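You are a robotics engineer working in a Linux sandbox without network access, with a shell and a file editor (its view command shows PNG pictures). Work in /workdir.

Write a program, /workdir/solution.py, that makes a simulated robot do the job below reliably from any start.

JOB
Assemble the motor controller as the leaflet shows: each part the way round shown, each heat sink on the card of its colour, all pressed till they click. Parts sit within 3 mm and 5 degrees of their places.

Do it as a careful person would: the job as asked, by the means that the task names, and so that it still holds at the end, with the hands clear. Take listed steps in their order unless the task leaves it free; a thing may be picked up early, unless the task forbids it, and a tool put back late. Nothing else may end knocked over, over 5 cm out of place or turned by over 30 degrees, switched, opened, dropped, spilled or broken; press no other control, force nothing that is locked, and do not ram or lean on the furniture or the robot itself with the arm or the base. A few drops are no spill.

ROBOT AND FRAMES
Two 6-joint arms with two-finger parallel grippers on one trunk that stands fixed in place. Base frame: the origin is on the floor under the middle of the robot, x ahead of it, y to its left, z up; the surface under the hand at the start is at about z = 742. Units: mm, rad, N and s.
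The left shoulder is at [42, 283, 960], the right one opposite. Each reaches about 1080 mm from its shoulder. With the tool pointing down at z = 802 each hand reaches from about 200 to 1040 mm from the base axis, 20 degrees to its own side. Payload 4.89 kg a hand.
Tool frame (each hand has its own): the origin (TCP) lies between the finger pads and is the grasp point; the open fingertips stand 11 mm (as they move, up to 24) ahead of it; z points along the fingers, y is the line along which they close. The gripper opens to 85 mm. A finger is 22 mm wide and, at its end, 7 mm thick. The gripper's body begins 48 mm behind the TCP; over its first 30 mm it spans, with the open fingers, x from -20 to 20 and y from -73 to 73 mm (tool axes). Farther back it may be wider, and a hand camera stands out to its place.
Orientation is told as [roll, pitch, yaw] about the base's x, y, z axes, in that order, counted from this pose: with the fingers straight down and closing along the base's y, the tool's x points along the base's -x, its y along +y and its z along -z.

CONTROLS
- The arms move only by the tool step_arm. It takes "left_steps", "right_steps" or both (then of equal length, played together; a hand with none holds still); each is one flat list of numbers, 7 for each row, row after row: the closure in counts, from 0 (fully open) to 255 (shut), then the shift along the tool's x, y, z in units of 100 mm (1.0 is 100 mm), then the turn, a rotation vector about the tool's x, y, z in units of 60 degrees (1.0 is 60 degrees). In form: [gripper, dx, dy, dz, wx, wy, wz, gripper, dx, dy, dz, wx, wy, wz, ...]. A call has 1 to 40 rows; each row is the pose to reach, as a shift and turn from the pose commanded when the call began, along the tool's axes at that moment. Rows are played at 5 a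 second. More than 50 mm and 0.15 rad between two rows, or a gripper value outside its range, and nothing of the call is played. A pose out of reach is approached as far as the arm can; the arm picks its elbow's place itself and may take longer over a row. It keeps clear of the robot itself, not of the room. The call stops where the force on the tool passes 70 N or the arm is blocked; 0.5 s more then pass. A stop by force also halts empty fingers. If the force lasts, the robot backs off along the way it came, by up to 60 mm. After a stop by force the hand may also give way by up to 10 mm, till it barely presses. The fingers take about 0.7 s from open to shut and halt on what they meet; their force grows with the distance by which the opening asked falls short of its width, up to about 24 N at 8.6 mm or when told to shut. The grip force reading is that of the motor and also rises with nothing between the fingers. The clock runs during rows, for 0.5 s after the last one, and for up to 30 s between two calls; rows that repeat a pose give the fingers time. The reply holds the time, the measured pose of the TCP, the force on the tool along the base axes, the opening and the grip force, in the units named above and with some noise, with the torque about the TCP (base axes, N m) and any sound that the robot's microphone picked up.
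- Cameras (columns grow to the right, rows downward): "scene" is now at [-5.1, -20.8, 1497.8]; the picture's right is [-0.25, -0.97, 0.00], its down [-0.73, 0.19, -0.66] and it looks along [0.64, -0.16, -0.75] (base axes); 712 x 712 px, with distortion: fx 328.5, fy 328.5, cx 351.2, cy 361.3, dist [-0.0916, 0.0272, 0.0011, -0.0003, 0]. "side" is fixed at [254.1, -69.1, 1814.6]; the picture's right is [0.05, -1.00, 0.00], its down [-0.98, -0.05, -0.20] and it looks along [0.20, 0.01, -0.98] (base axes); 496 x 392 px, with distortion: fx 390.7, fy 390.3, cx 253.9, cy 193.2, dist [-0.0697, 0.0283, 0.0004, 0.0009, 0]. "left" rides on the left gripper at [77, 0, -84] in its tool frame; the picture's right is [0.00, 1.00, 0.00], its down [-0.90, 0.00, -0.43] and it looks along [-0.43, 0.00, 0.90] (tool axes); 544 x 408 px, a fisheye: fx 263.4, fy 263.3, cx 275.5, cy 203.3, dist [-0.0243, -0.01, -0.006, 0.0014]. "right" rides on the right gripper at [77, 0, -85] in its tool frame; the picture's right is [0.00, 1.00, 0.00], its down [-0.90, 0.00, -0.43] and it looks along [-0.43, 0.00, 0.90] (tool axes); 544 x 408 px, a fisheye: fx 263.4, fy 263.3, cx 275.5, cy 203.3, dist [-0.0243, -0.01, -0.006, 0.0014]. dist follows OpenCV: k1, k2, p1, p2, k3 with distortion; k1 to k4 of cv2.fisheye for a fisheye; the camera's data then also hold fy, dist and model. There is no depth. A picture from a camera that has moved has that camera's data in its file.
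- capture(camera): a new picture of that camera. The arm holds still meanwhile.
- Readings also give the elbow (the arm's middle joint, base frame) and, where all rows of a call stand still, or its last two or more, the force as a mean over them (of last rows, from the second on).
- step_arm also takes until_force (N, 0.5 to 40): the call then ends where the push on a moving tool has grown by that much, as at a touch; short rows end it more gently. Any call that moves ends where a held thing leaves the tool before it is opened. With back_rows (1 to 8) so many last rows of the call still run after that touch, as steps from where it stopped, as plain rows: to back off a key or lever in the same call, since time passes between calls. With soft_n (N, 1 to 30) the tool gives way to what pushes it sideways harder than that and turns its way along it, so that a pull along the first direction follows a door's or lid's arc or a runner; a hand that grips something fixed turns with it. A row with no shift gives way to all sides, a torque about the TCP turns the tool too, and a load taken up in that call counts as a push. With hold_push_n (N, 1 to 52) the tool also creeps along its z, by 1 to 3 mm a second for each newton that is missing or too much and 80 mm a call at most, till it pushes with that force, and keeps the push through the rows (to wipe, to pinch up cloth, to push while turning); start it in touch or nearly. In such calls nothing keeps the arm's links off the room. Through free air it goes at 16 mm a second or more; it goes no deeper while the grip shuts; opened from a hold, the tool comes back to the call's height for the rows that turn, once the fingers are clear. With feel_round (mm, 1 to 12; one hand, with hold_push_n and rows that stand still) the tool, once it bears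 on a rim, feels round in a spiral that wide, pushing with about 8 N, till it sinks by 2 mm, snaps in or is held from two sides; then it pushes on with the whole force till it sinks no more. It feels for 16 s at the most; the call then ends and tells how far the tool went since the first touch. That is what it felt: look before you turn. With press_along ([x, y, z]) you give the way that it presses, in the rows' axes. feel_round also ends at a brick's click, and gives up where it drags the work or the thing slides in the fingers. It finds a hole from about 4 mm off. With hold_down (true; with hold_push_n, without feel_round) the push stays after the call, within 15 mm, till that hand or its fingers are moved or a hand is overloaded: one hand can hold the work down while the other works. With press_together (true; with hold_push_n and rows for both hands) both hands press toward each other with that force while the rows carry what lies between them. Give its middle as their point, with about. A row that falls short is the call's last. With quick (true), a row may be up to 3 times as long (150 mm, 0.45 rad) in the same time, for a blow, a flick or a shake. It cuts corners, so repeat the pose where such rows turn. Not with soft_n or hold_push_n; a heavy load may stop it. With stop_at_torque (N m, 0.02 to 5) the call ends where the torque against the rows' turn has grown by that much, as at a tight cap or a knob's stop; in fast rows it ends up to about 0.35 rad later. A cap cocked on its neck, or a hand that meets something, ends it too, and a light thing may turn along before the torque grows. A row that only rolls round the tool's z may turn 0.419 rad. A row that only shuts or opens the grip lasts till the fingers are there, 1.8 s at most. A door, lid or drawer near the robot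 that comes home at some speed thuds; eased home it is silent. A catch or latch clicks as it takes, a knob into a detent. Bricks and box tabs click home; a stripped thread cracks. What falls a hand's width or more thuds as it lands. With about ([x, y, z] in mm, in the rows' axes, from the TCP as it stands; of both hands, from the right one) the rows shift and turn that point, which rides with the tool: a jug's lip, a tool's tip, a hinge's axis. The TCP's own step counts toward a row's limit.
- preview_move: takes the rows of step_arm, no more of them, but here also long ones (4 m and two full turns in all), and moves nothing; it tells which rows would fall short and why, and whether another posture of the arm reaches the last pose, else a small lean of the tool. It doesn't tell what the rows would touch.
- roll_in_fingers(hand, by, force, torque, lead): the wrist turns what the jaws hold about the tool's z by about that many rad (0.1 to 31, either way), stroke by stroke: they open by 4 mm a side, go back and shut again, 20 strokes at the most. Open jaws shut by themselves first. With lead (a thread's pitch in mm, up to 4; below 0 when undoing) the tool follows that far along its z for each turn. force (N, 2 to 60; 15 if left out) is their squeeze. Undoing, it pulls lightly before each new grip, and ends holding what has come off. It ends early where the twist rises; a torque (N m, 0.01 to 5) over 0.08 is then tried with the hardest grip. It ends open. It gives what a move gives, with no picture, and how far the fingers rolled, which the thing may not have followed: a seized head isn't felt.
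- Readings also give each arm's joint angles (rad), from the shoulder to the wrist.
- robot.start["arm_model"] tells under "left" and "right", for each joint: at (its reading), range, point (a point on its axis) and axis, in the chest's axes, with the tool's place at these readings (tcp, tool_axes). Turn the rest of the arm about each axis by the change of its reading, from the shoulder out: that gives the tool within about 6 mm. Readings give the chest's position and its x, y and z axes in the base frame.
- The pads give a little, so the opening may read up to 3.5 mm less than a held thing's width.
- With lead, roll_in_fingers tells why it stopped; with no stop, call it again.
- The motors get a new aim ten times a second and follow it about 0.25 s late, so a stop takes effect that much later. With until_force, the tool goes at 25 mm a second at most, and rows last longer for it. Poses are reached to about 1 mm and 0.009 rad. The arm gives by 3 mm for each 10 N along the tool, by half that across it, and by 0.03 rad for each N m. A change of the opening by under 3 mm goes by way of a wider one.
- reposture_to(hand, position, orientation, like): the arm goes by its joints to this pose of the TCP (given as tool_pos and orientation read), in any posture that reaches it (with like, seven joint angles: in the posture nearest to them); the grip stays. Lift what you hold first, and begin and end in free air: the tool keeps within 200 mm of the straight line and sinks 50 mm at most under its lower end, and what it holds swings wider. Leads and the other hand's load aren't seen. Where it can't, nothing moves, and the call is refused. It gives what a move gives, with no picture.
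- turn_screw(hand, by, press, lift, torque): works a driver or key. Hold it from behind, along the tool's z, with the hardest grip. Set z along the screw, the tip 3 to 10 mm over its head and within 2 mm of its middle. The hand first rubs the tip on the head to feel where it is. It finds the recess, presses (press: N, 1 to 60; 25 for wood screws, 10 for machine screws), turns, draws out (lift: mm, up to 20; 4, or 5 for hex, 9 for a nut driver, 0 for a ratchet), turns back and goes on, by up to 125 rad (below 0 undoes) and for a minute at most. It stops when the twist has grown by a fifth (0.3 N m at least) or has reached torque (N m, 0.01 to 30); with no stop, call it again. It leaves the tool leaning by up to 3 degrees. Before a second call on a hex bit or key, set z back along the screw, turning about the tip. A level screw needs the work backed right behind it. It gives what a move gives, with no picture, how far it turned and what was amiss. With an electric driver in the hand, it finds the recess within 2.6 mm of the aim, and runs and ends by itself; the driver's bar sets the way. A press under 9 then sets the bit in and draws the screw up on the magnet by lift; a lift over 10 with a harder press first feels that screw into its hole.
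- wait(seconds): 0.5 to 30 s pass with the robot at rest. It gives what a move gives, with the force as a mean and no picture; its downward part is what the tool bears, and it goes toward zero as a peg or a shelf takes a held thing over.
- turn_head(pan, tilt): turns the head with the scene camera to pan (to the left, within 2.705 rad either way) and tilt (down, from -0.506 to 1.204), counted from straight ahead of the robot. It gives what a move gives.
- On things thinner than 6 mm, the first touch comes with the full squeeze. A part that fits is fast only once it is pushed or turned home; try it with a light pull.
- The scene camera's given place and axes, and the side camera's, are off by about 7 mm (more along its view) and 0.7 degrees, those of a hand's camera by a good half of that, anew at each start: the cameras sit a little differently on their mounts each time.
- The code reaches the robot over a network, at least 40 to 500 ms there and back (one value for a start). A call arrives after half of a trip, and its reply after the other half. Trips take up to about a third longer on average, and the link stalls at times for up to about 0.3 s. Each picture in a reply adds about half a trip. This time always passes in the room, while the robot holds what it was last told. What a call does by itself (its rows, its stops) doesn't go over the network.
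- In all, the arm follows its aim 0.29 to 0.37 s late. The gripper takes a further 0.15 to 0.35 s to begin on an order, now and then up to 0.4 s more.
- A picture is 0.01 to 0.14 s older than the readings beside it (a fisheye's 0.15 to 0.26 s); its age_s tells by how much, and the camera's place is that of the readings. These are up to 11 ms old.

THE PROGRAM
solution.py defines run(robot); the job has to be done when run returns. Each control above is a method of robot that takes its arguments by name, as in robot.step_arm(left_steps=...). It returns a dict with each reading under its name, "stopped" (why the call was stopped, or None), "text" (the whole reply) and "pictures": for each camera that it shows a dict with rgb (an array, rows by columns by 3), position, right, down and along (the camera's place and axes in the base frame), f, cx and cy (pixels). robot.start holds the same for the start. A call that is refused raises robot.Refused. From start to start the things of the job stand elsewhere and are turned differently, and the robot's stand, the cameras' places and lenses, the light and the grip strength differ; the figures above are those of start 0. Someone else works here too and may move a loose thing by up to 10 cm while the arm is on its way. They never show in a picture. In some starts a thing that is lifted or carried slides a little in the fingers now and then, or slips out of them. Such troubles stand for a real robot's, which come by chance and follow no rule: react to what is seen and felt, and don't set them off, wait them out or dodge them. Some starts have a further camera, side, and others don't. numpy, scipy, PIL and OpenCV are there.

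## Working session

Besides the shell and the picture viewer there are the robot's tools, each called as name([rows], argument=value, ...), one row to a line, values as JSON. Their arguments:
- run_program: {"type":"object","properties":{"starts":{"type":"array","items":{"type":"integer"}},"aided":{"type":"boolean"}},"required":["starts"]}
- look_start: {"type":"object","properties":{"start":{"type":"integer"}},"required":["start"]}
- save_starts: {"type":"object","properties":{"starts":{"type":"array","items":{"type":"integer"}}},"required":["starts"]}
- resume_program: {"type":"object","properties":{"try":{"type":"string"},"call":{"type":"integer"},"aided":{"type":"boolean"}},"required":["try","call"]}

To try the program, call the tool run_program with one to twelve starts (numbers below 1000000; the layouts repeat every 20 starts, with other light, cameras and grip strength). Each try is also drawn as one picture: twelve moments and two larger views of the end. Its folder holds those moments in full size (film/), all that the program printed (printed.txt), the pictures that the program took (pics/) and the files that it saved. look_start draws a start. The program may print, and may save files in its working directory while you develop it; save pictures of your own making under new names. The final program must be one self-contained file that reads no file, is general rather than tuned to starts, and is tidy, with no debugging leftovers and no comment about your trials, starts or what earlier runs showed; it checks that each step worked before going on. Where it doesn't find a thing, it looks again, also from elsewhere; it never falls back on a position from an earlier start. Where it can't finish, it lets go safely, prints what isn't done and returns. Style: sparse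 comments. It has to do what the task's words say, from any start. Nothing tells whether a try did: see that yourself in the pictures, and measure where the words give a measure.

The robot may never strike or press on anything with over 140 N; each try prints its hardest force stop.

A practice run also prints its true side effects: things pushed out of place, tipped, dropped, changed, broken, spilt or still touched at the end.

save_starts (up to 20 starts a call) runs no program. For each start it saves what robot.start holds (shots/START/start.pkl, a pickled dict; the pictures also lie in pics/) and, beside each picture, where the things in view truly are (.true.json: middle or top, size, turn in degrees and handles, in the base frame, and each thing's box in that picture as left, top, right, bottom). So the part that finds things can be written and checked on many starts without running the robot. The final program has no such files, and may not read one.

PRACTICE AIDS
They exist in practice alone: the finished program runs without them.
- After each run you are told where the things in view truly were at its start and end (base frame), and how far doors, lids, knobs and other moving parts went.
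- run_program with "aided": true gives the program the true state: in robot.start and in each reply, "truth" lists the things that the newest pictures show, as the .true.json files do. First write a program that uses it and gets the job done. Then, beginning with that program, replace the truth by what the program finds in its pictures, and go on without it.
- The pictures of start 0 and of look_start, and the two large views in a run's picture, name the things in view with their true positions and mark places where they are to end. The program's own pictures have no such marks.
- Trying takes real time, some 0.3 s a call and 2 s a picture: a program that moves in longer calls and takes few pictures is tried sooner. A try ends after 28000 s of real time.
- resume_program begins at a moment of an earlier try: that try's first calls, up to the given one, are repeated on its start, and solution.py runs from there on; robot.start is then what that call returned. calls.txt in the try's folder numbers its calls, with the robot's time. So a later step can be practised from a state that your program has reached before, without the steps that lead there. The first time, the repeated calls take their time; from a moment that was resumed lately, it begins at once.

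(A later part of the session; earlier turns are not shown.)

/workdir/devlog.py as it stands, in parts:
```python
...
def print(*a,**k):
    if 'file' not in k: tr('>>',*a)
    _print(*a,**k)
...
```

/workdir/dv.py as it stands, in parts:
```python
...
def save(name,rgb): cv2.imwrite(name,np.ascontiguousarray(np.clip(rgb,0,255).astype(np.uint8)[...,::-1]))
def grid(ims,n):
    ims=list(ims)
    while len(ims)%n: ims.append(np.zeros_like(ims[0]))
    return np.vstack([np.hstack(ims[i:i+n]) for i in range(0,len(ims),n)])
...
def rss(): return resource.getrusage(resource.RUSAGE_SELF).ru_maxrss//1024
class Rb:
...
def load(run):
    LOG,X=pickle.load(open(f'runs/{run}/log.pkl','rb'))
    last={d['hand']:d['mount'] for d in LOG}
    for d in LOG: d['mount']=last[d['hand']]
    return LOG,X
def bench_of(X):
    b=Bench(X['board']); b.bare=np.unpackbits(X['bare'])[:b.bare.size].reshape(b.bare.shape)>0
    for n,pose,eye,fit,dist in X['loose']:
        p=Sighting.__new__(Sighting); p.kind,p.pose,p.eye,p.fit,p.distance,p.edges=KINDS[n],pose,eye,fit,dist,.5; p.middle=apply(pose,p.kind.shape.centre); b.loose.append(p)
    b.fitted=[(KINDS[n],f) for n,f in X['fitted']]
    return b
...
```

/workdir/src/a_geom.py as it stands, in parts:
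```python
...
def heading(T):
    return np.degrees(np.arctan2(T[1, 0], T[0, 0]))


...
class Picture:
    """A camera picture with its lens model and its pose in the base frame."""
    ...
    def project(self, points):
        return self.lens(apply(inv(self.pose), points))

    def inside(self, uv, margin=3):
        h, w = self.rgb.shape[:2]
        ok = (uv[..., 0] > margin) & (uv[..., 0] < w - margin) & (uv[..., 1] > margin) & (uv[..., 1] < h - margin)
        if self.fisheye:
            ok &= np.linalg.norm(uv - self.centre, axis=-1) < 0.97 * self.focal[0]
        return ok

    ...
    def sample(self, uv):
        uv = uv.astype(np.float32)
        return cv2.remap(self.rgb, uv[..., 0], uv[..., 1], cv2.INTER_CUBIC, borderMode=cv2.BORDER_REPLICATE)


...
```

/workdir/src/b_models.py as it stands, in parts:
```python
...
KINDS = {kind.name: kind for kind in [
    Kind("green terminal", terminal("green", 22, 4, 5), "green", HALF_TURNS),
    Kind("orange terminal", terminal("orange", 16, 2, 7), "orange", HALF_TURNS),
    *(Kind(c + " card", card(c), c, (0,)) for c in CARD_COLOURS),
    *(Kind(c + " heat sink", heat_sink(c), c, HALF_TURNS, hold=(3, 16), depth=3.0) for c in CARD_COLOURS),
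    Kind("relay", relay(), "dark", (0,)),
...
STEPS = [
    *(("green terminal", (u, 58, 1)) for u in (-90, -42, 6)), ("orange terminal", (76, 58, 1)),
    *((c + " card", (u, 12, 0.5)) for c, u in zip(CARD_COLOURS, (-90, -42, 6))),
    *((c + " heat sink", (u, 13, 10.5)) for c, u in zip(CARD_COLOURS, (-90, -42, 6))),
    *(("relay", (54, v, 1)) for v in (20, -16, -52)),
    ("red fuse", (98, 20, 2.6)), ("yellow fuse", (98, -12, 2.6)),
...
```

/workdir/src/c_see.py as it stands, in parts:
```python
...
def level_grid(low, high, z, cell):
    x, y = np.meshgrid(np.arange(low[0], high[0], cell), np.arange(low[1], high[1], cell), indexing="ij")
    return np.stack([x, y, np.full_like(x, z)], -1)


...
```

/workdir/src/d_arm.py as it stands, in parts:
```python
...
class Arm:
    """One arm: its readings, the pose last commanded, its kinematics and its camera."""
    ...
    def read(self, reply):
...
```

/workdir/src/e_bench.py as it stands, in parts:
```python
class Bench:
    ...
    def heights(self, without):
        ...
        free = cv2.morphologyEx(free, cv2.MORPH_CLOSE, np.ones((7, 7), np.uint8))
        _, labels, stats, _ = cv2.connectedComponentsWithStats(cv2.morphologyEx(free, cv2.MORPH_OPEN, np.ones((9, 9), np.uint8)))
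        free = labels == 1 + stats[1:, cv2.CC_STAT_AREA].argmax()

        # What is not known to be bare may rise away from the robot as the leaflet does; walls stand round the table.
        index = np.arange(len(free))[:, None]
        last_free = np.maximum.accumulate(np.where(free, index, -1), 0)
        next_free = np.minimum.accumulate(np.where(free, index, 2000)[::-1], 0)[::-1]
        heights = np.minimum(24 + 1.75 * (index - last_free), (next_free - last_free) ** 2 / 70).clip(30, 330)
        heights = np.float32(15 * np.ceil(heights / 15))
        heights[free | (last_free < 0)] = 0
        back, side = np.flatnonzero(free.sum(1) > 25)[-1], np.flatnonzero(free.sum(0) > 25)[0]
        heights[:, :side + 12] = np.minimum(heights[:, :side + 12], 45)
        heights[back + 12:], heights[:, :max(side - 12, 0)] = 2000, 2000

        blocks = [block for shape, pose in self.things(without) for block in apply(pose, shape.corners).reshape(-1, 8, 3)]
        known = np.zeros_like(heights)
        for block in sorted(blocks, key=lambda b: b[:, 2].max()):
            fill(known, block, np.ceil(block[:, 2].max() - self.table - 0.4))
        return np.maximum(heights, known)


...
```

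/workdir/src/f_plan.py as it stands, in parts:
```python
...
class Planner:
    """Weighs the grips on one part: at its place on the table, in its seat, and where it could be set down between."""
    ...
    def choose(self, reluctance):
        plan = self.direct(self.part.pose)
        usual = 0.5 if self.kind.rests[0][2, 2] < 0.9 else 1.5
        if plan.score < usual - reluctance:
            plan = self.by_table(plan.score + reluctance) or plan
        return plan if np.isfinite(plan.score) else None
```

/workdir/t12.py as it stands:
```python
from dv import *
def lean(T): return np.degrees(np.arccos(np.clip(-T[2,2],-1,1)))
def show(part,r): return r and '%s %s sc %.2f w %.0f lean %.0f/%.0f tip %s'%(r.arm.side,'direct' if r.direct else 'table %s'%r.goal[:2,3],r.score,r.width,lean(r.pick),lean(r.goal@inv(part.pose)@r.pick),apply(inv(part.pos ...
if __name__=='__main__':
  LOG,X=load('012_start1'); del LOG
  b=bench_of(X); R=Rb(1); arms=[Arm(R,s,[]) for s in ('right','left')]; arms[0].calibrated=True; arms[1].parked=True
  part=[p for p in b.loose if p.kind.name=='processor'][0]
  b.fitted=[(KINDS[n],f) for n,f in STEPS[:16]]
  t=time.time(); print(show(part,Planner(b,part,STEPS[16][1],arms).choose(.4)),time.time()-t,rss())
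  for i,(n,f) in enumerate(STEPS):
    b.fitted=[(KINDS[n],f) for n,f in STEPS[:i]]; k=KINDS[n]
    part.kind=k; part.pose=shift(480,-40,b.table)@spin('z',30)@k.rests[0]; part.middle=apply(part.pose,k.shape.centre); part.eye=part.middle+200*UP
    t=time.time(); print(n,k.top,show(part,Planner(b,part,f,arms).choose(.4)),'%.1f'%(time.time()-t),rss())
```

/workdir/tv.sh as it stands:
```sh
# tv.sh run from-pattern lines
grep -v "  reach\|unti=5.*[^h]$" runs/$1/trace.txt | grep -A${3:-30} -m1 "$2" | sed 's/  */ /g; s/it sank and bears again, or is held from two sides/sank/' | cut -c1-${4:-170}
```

```bash
cd /workdir && for r in 013_start1 013_start3 013_start5; do echo "== $r"; grep -B5 -A5 " pop" runs/$r/trace.txt | grep -v "reach\|plan" | sed 's/  */ /g; s/it sank and bears again, or is held from two sides/sank/' | cut -c1-150; done; grep -B6 -m1 "no clear way" runs/013_start3/trace.txt | cut -c1-200;  grep -B7 -m1 "fingers missed" runs/013_start15/trace.txt | cut -c1-200; grep -B8 -m1 "fingers missed" runs/013_start3/trace.txt | cut -c1-200
```

```text
== 013_start1
 209 #85 unti=5 [ 440.6 -339.1 777.5] F [0.2 0.1 0.1] w 25.3 
 218 #90 pic 19 insert right 
 218 #90 grip moved [-0.1 -0.4 0.2] [-0. 0.5 -0.1]
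 225 #94 unti=4 [ 673.3 -326.4 800.4] F [-1.2 0.3 1.5] w 13.0 snap touch 
 227 #95 [ 673.9 -326.7 800.3] F [ 0.1 -0.1 -0.9] w 17.4 pop 
 235 #99 unti=6 [ 673.4 -325.4 809.5] F [0.1 0.3 1.2] w 0.0 snap touch 
 236 #100 ===== red card (-90, 12, 0.5) cpu 63 318
 245 #102 pic 20 approach right 
== 013_start3
 523 #147 unti=5 [ 649.2 -337. 778. ] F [ 1. -0.5 -0.3] w 29.0 
 533 #152 pic 52 insert right 
 533 #152 grip moved [0.4 0.2 0.3] [-0.4 -0.3 0. ]
 541 #156 unti=4 [ 624.4 -225.5 801. ] F [ 0.5 -0.7 -1.6] w 16.0 snap touch 
 543 #157 [ 623.5 -225.1 801.8] F [ 0.2 -0.4 0.2] w 19.9 pop 
 552 #161 unti=6 [ 622.1 -225.9 809.6] F [0.3 0.6 1.1] w 0.0 snap touch 
 554 #162 ===== red card (-90, 12, 0.5) cpu 194 409
 559 #164 pic 53 approach right 
== 013_start5
 322 #125 unti=5 [456.2 18.6 777.1] F [-0.1 -0.5 -0.4] w 34.7 
 330 #130 pic 45 insert right 
 330 #130 grip moved [-0.1 0.1 -0. ] [-0.1 0.1 0.2]
 336 #134 unti=4 [ 671.9 -107.8 799.9] F [ 0.8 -0.5 -2.5] w 22.1 snap touch 
 338 #135 [ 672.1 -107.8 800.7] F [-0.1 -0.2 -0.3] w 26.0 pop 
 351 #139 unti=6 [ 673. -107.5 809.4] F [-0.3 -0.4 4. ] w 0.1 snap 
 353 #140 ===== green terminal (6, 58, 1) cpu 143 370
 356 #142 pic 46 approach right 
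--
 657 #283 unti=5 [533.2 129.2 771.2] F [-0.4 0. -0.6] w 42.9 
 664 #288 pic 61 insert right 
 664 #288 grip moved [-0.6 0.1 0.5] [-0. -1.4 0.1]
 671 #292 unti=4 [ 626.7 -155.7 804.9] F [-1.7 -0.1 -5.2] w 29.9 snap touch 
 673 #293 [ 627.3 -155.4 807.6] F [-0.3 -0.7 0. ] w 33.8 pop 
 681 #297 unti=6 [ 629.5 -155.3 816.2] F [-0.3 0.7 0. ] w 0.0 snap touch 
 682 #298 ===== relay (54, 20, 1) cpu 191 370
 686 #300 pic 62 approach right 
2034 #428 pic 171 explore right  
2044 #430 pic 172 explore right  
2055 #432 pic 173 explore right  
2062 #434 pic 174 explore right  
2073 #436 pic 175 explore right  
2104 #438 pic 176 explore right  
2104 #438 >> TROUBLE no clear way
 183 #57 ===== green terminal (-42, 58, 1) cpu 78 319
 183 #57 plan [ 653.6 -446.8  752.6] fit 0.84 e 0.50 d 323 up 1.00 yaw 0 right direct sc 1.90 w 22 lean 0/0 tip [ 0.   0.  11.5]
 191 #59 pic 21 approach right  
 191 #59 plan [ 652.  -447.1  752.6] fit 0.87 e 0.81 d 205 up 1.00 yaw -6 right direct sc 1.93 w 22 lean 0/0 tip [-0.   0.  11.5]
 198 #62   reach [ 652.  -447.1  813.6] err [-0.1  0.3  0.1] [-0.3 -0.1 -0.2]
 200 #63    unti=5 [ 652.8 -446.9  777. ] F [ 0.8 -0.2  0.1] w 35.0   
 214 #69 pic 22 look_about right  
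 214 #69 >> TROUBLE the fingers missed the green terminal
 552 #161    unti=6 [ 622.1 -225.9  809.6] F [0.3 0.6 1.1] w 0.0 snap touch 
 554 #162 ===== red card (-90, 12, 0.5) cpu 194 409
 554 #162 plan [740.5 129.5 750.1] fit 0.96 e 0.50 d 292 up 1.00 yaw -65 right direct sc 1.88 w 34 lean 0/0 tip [0.  0.  3.3]
 559 #164 pic 53 approach right  
 559 #164 plan [740.6 129.9 750.1] fit 0.91 e 0.75 d 194 up 1.00 yaw -65 right direct sc 1.92 w 34 lean 0/0 tip [0.  0.  3.3]
 576 #169   reach [740.7 129.9 804.5] err [-0.1  0.5 -1. ] [-0.  -0.4 -0.3]
 578 #170    unti=5 [740.2 128.2 768.2] F [0.3 0.6 0.8] w 46.0   
 591 #176 pic 54 look_about right  
 591 #176 >> TROUBLE the fingers missed the red card
```

```bash
cd /workdir && cat > t15.py <<'E'
from dv import *
ims=[]
for n in (2,3):
    R=Rb(n); print(R.start['pictures'].keys(), R.start['right_tool_pos'])
    for c in ('scene','right'):
        p=Picture(R.start['pictures'][c]); ims.append(cv2.resize(p.rgb,(712,712 if c=='scene' else 534)) if c=='scene' else np.vstack([cv2.resize(p.rgb,(712,534)),np.zeros((178,712,3))]))
save('v.png',grid(ims,2))
E
python t15.py
```

```text
dict_keys(['scene', 'right', 'left', 'side']) [526.8, -365.3, 998.0]
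dict_keys(['scene', 'right', 'left', 'side']) [581.5, -335.2, 1022.2]
```

View /workdir/v.png

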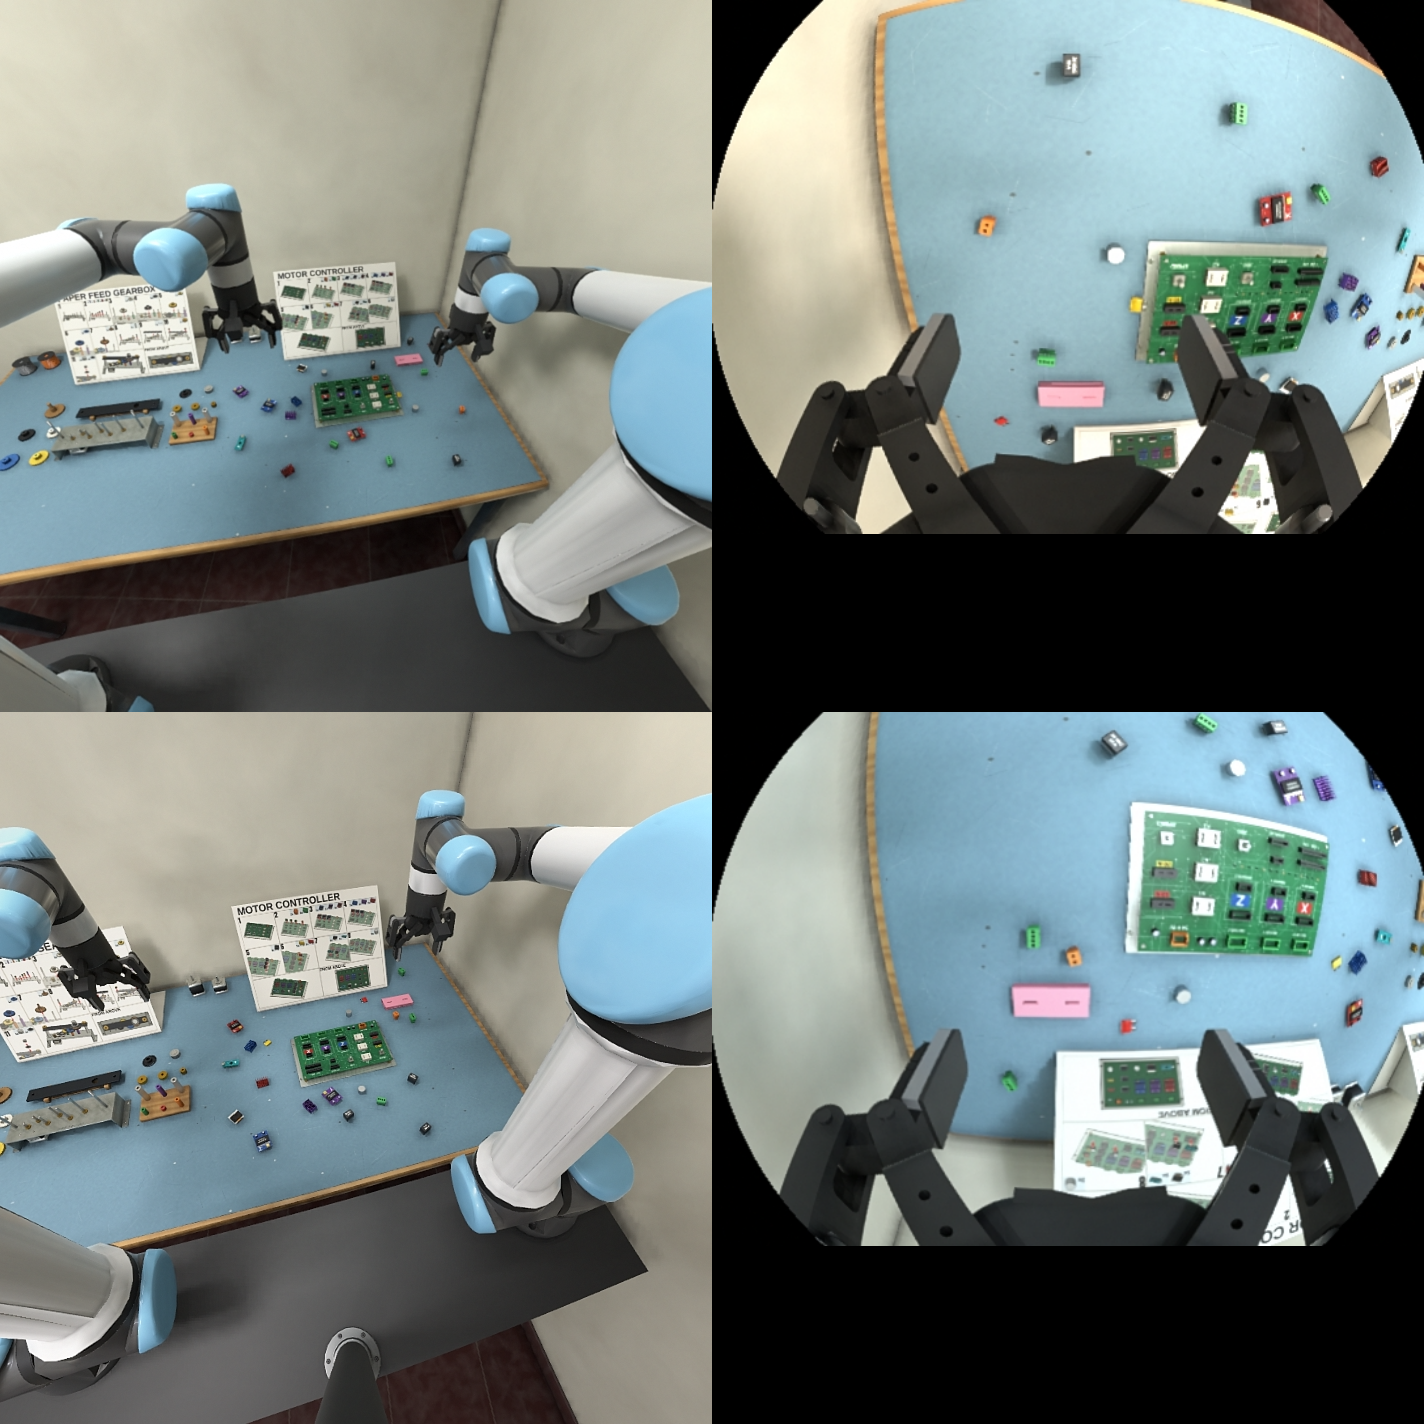

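```bash
cd /workdir && cat > t15.py <<'E'
from dv import *
ims=[]
for n in (0,2,3,5):
    R=Rb(n); p=Picture(R.start['pictures']['scene'])
    g=level_grid((-400,-800),(900,-450),0,2.0); im=p.sample(p.project(g))*p.inside(p.project(g))[...,None]*1.5
    for y in (-550,-600,-650,-700): im[::20,(y+800)//2]=(255,255,0)
    ims.append(im[::-1,::-1])
    g=level_grid((-400,-800),(900,-450),742,2.0); im=p.sample(p.project(g))*p.inside(p.project(g))[...,None]
    for y in (-550,-600,-650,-700): im[::20,(y+800)//2]=(255,0,0)
    ims.append(im[::-1,::-1])
save('v.png',grid(ims,8))
E
python t15.py
```

```text
(no output)
```

View /workdir/v.png

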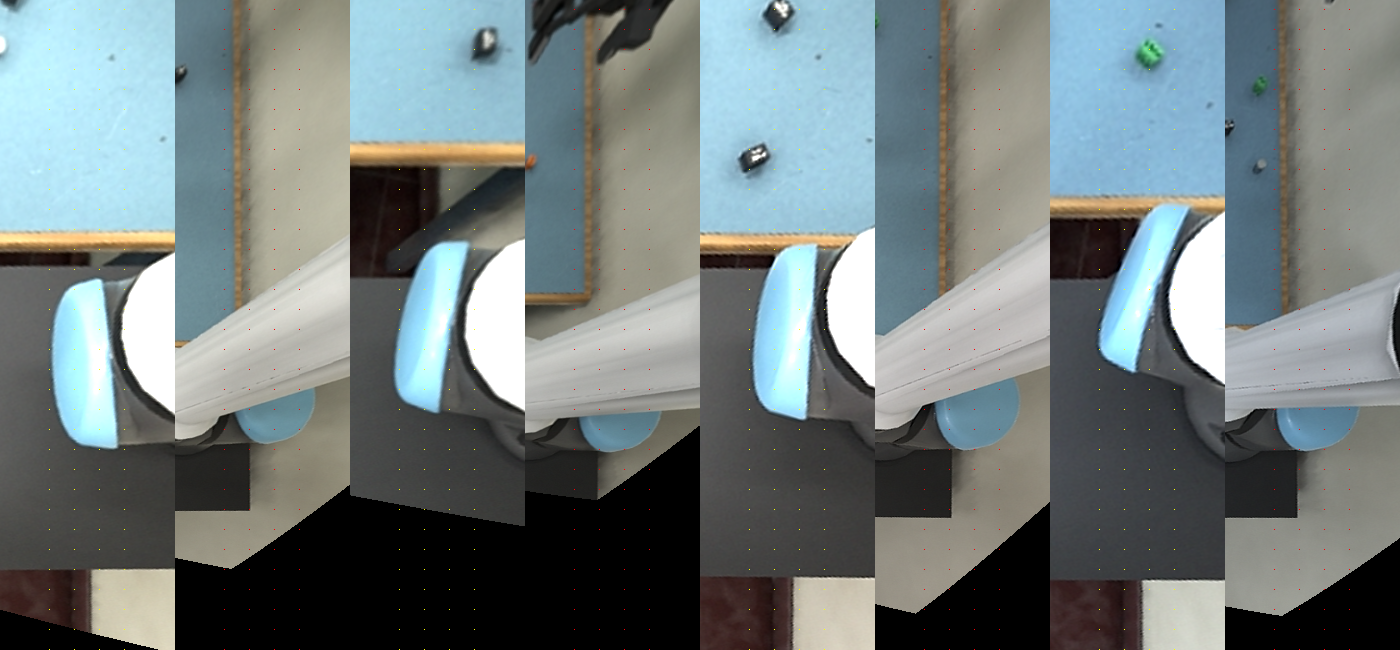

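```bash
cd /workdir && python - <<'E'
import re
s=open('src/e_bench.py').read()
s=s.replace("heights = np.minimum(24 + 1.75 * (index - last_free), (next_free - last_free) ** 2 / 70).clip(30, 330)","heights = np.minimum(5 + 1.75 * (index - last_free), (next_free - last_free) ** 2 / 70).clip(30, 330)")
s=s.replace("heights[:, :max(side - 12, 0)] = 2000, 2000","heights[:, :max(side - 48, 0)] = 2000, 2000")
open('src/e_bench.py','w').write(s)
E
cat > t16.py <<'E'
from dv import *
from t12 import show
for run,name,at,step in (('013_start2','relay',(897,-399),12),('013_start2','red fuse',(885,-474),13),('013_start3','green terminal',(838,-426),2),('013_start3','red fuse',(750,-268),13),('013_start15','red fuse',(710,-332),13),('013_start4','red heat sink',None,7)):
    LOG,X=load(run); del LOG
    b=bench_of(X); R=Rb(int(run.split('start')[1])); arms=[Arm(R,s,[]) for s in ('right','left')]; arms[0].calibrated=True; arms[1].parked=True
    P=[p for p in b.loose if p.kind.name==name and (at is None or np.linalg.norm(p.middle[:2]-at)<30)]
    print(run,name,[(p.middle,p.pose[2,:3],round(heading(p.pose)),round(p.fit,2)) for p in P])
    if not P: continue
    part=P[0]; b.fitted=[(KINDS[n],f) for n,f in STEPS[:step]]
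    t=time.time(); print('   ',show(part,Planner(b,part,STEPS[step][1],arms).choose(.4)),'%.1f'%(time.time()-t),rss())
E
python t16.py
```

```text
013_start2 relay [(array([ 896.46, -399.45,  756.48]), array([0., 0., 1.]), -55, np.float64(0.88))]
    right direct sc 2.08 w 22 lean 0/0 tip [ 0.  0. 11.] 0.8 208
013_start2 red fuse [(array([ 884.74, -474.01,  744.5 ]), array([0.  , 1.  , 0.05]), -55, np.float64(0.94))]
    right table [486.01  40.5 ] sc 1.61 w 18 lean 18/18 tip [-0.    0.07 16.82] 5.2 212
013_start3 green terminal [(array([ 835.95, -424.77,  752.64]), array([0., 0., 1.]), 15, np.float64(0.71))]
    right direct sc 1.90 w 22 lean 0/0 tip [ 0.   0.  11.5] 1.5 253
013_start3 red fuse [(array([ 749.68, -267.65,  744.16]), array([0.  , 1.  , 0.05]), 0, np.float64(0.95))]
    right table [466.01  60.5 ] sc 1.90 w 18 lean 2/2 tip [-0.   -1.   12.61] 6.0 254
013_start15 red fuse [(array([ 709.44, -335.85,  744.09]), array([0.  , 1.  , 0.06]), 179, np.float64(0.81))]
    None 3.9 254
013_start4 red heat sink [(array([494.8 ,  13.74, 757.29]), array([ 1., -0.,  0.]), 95, np.float64(0.94)), (array([ 805.23, -329.23,  750.29]), array([ 0.,  0., -1.]), -180, np.float64(0.62))]
    right table [495.5 -49.5] sc 2.72 w 20 lean 52/38 tip [-5.42  0.    7.36] 1.6 254
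```

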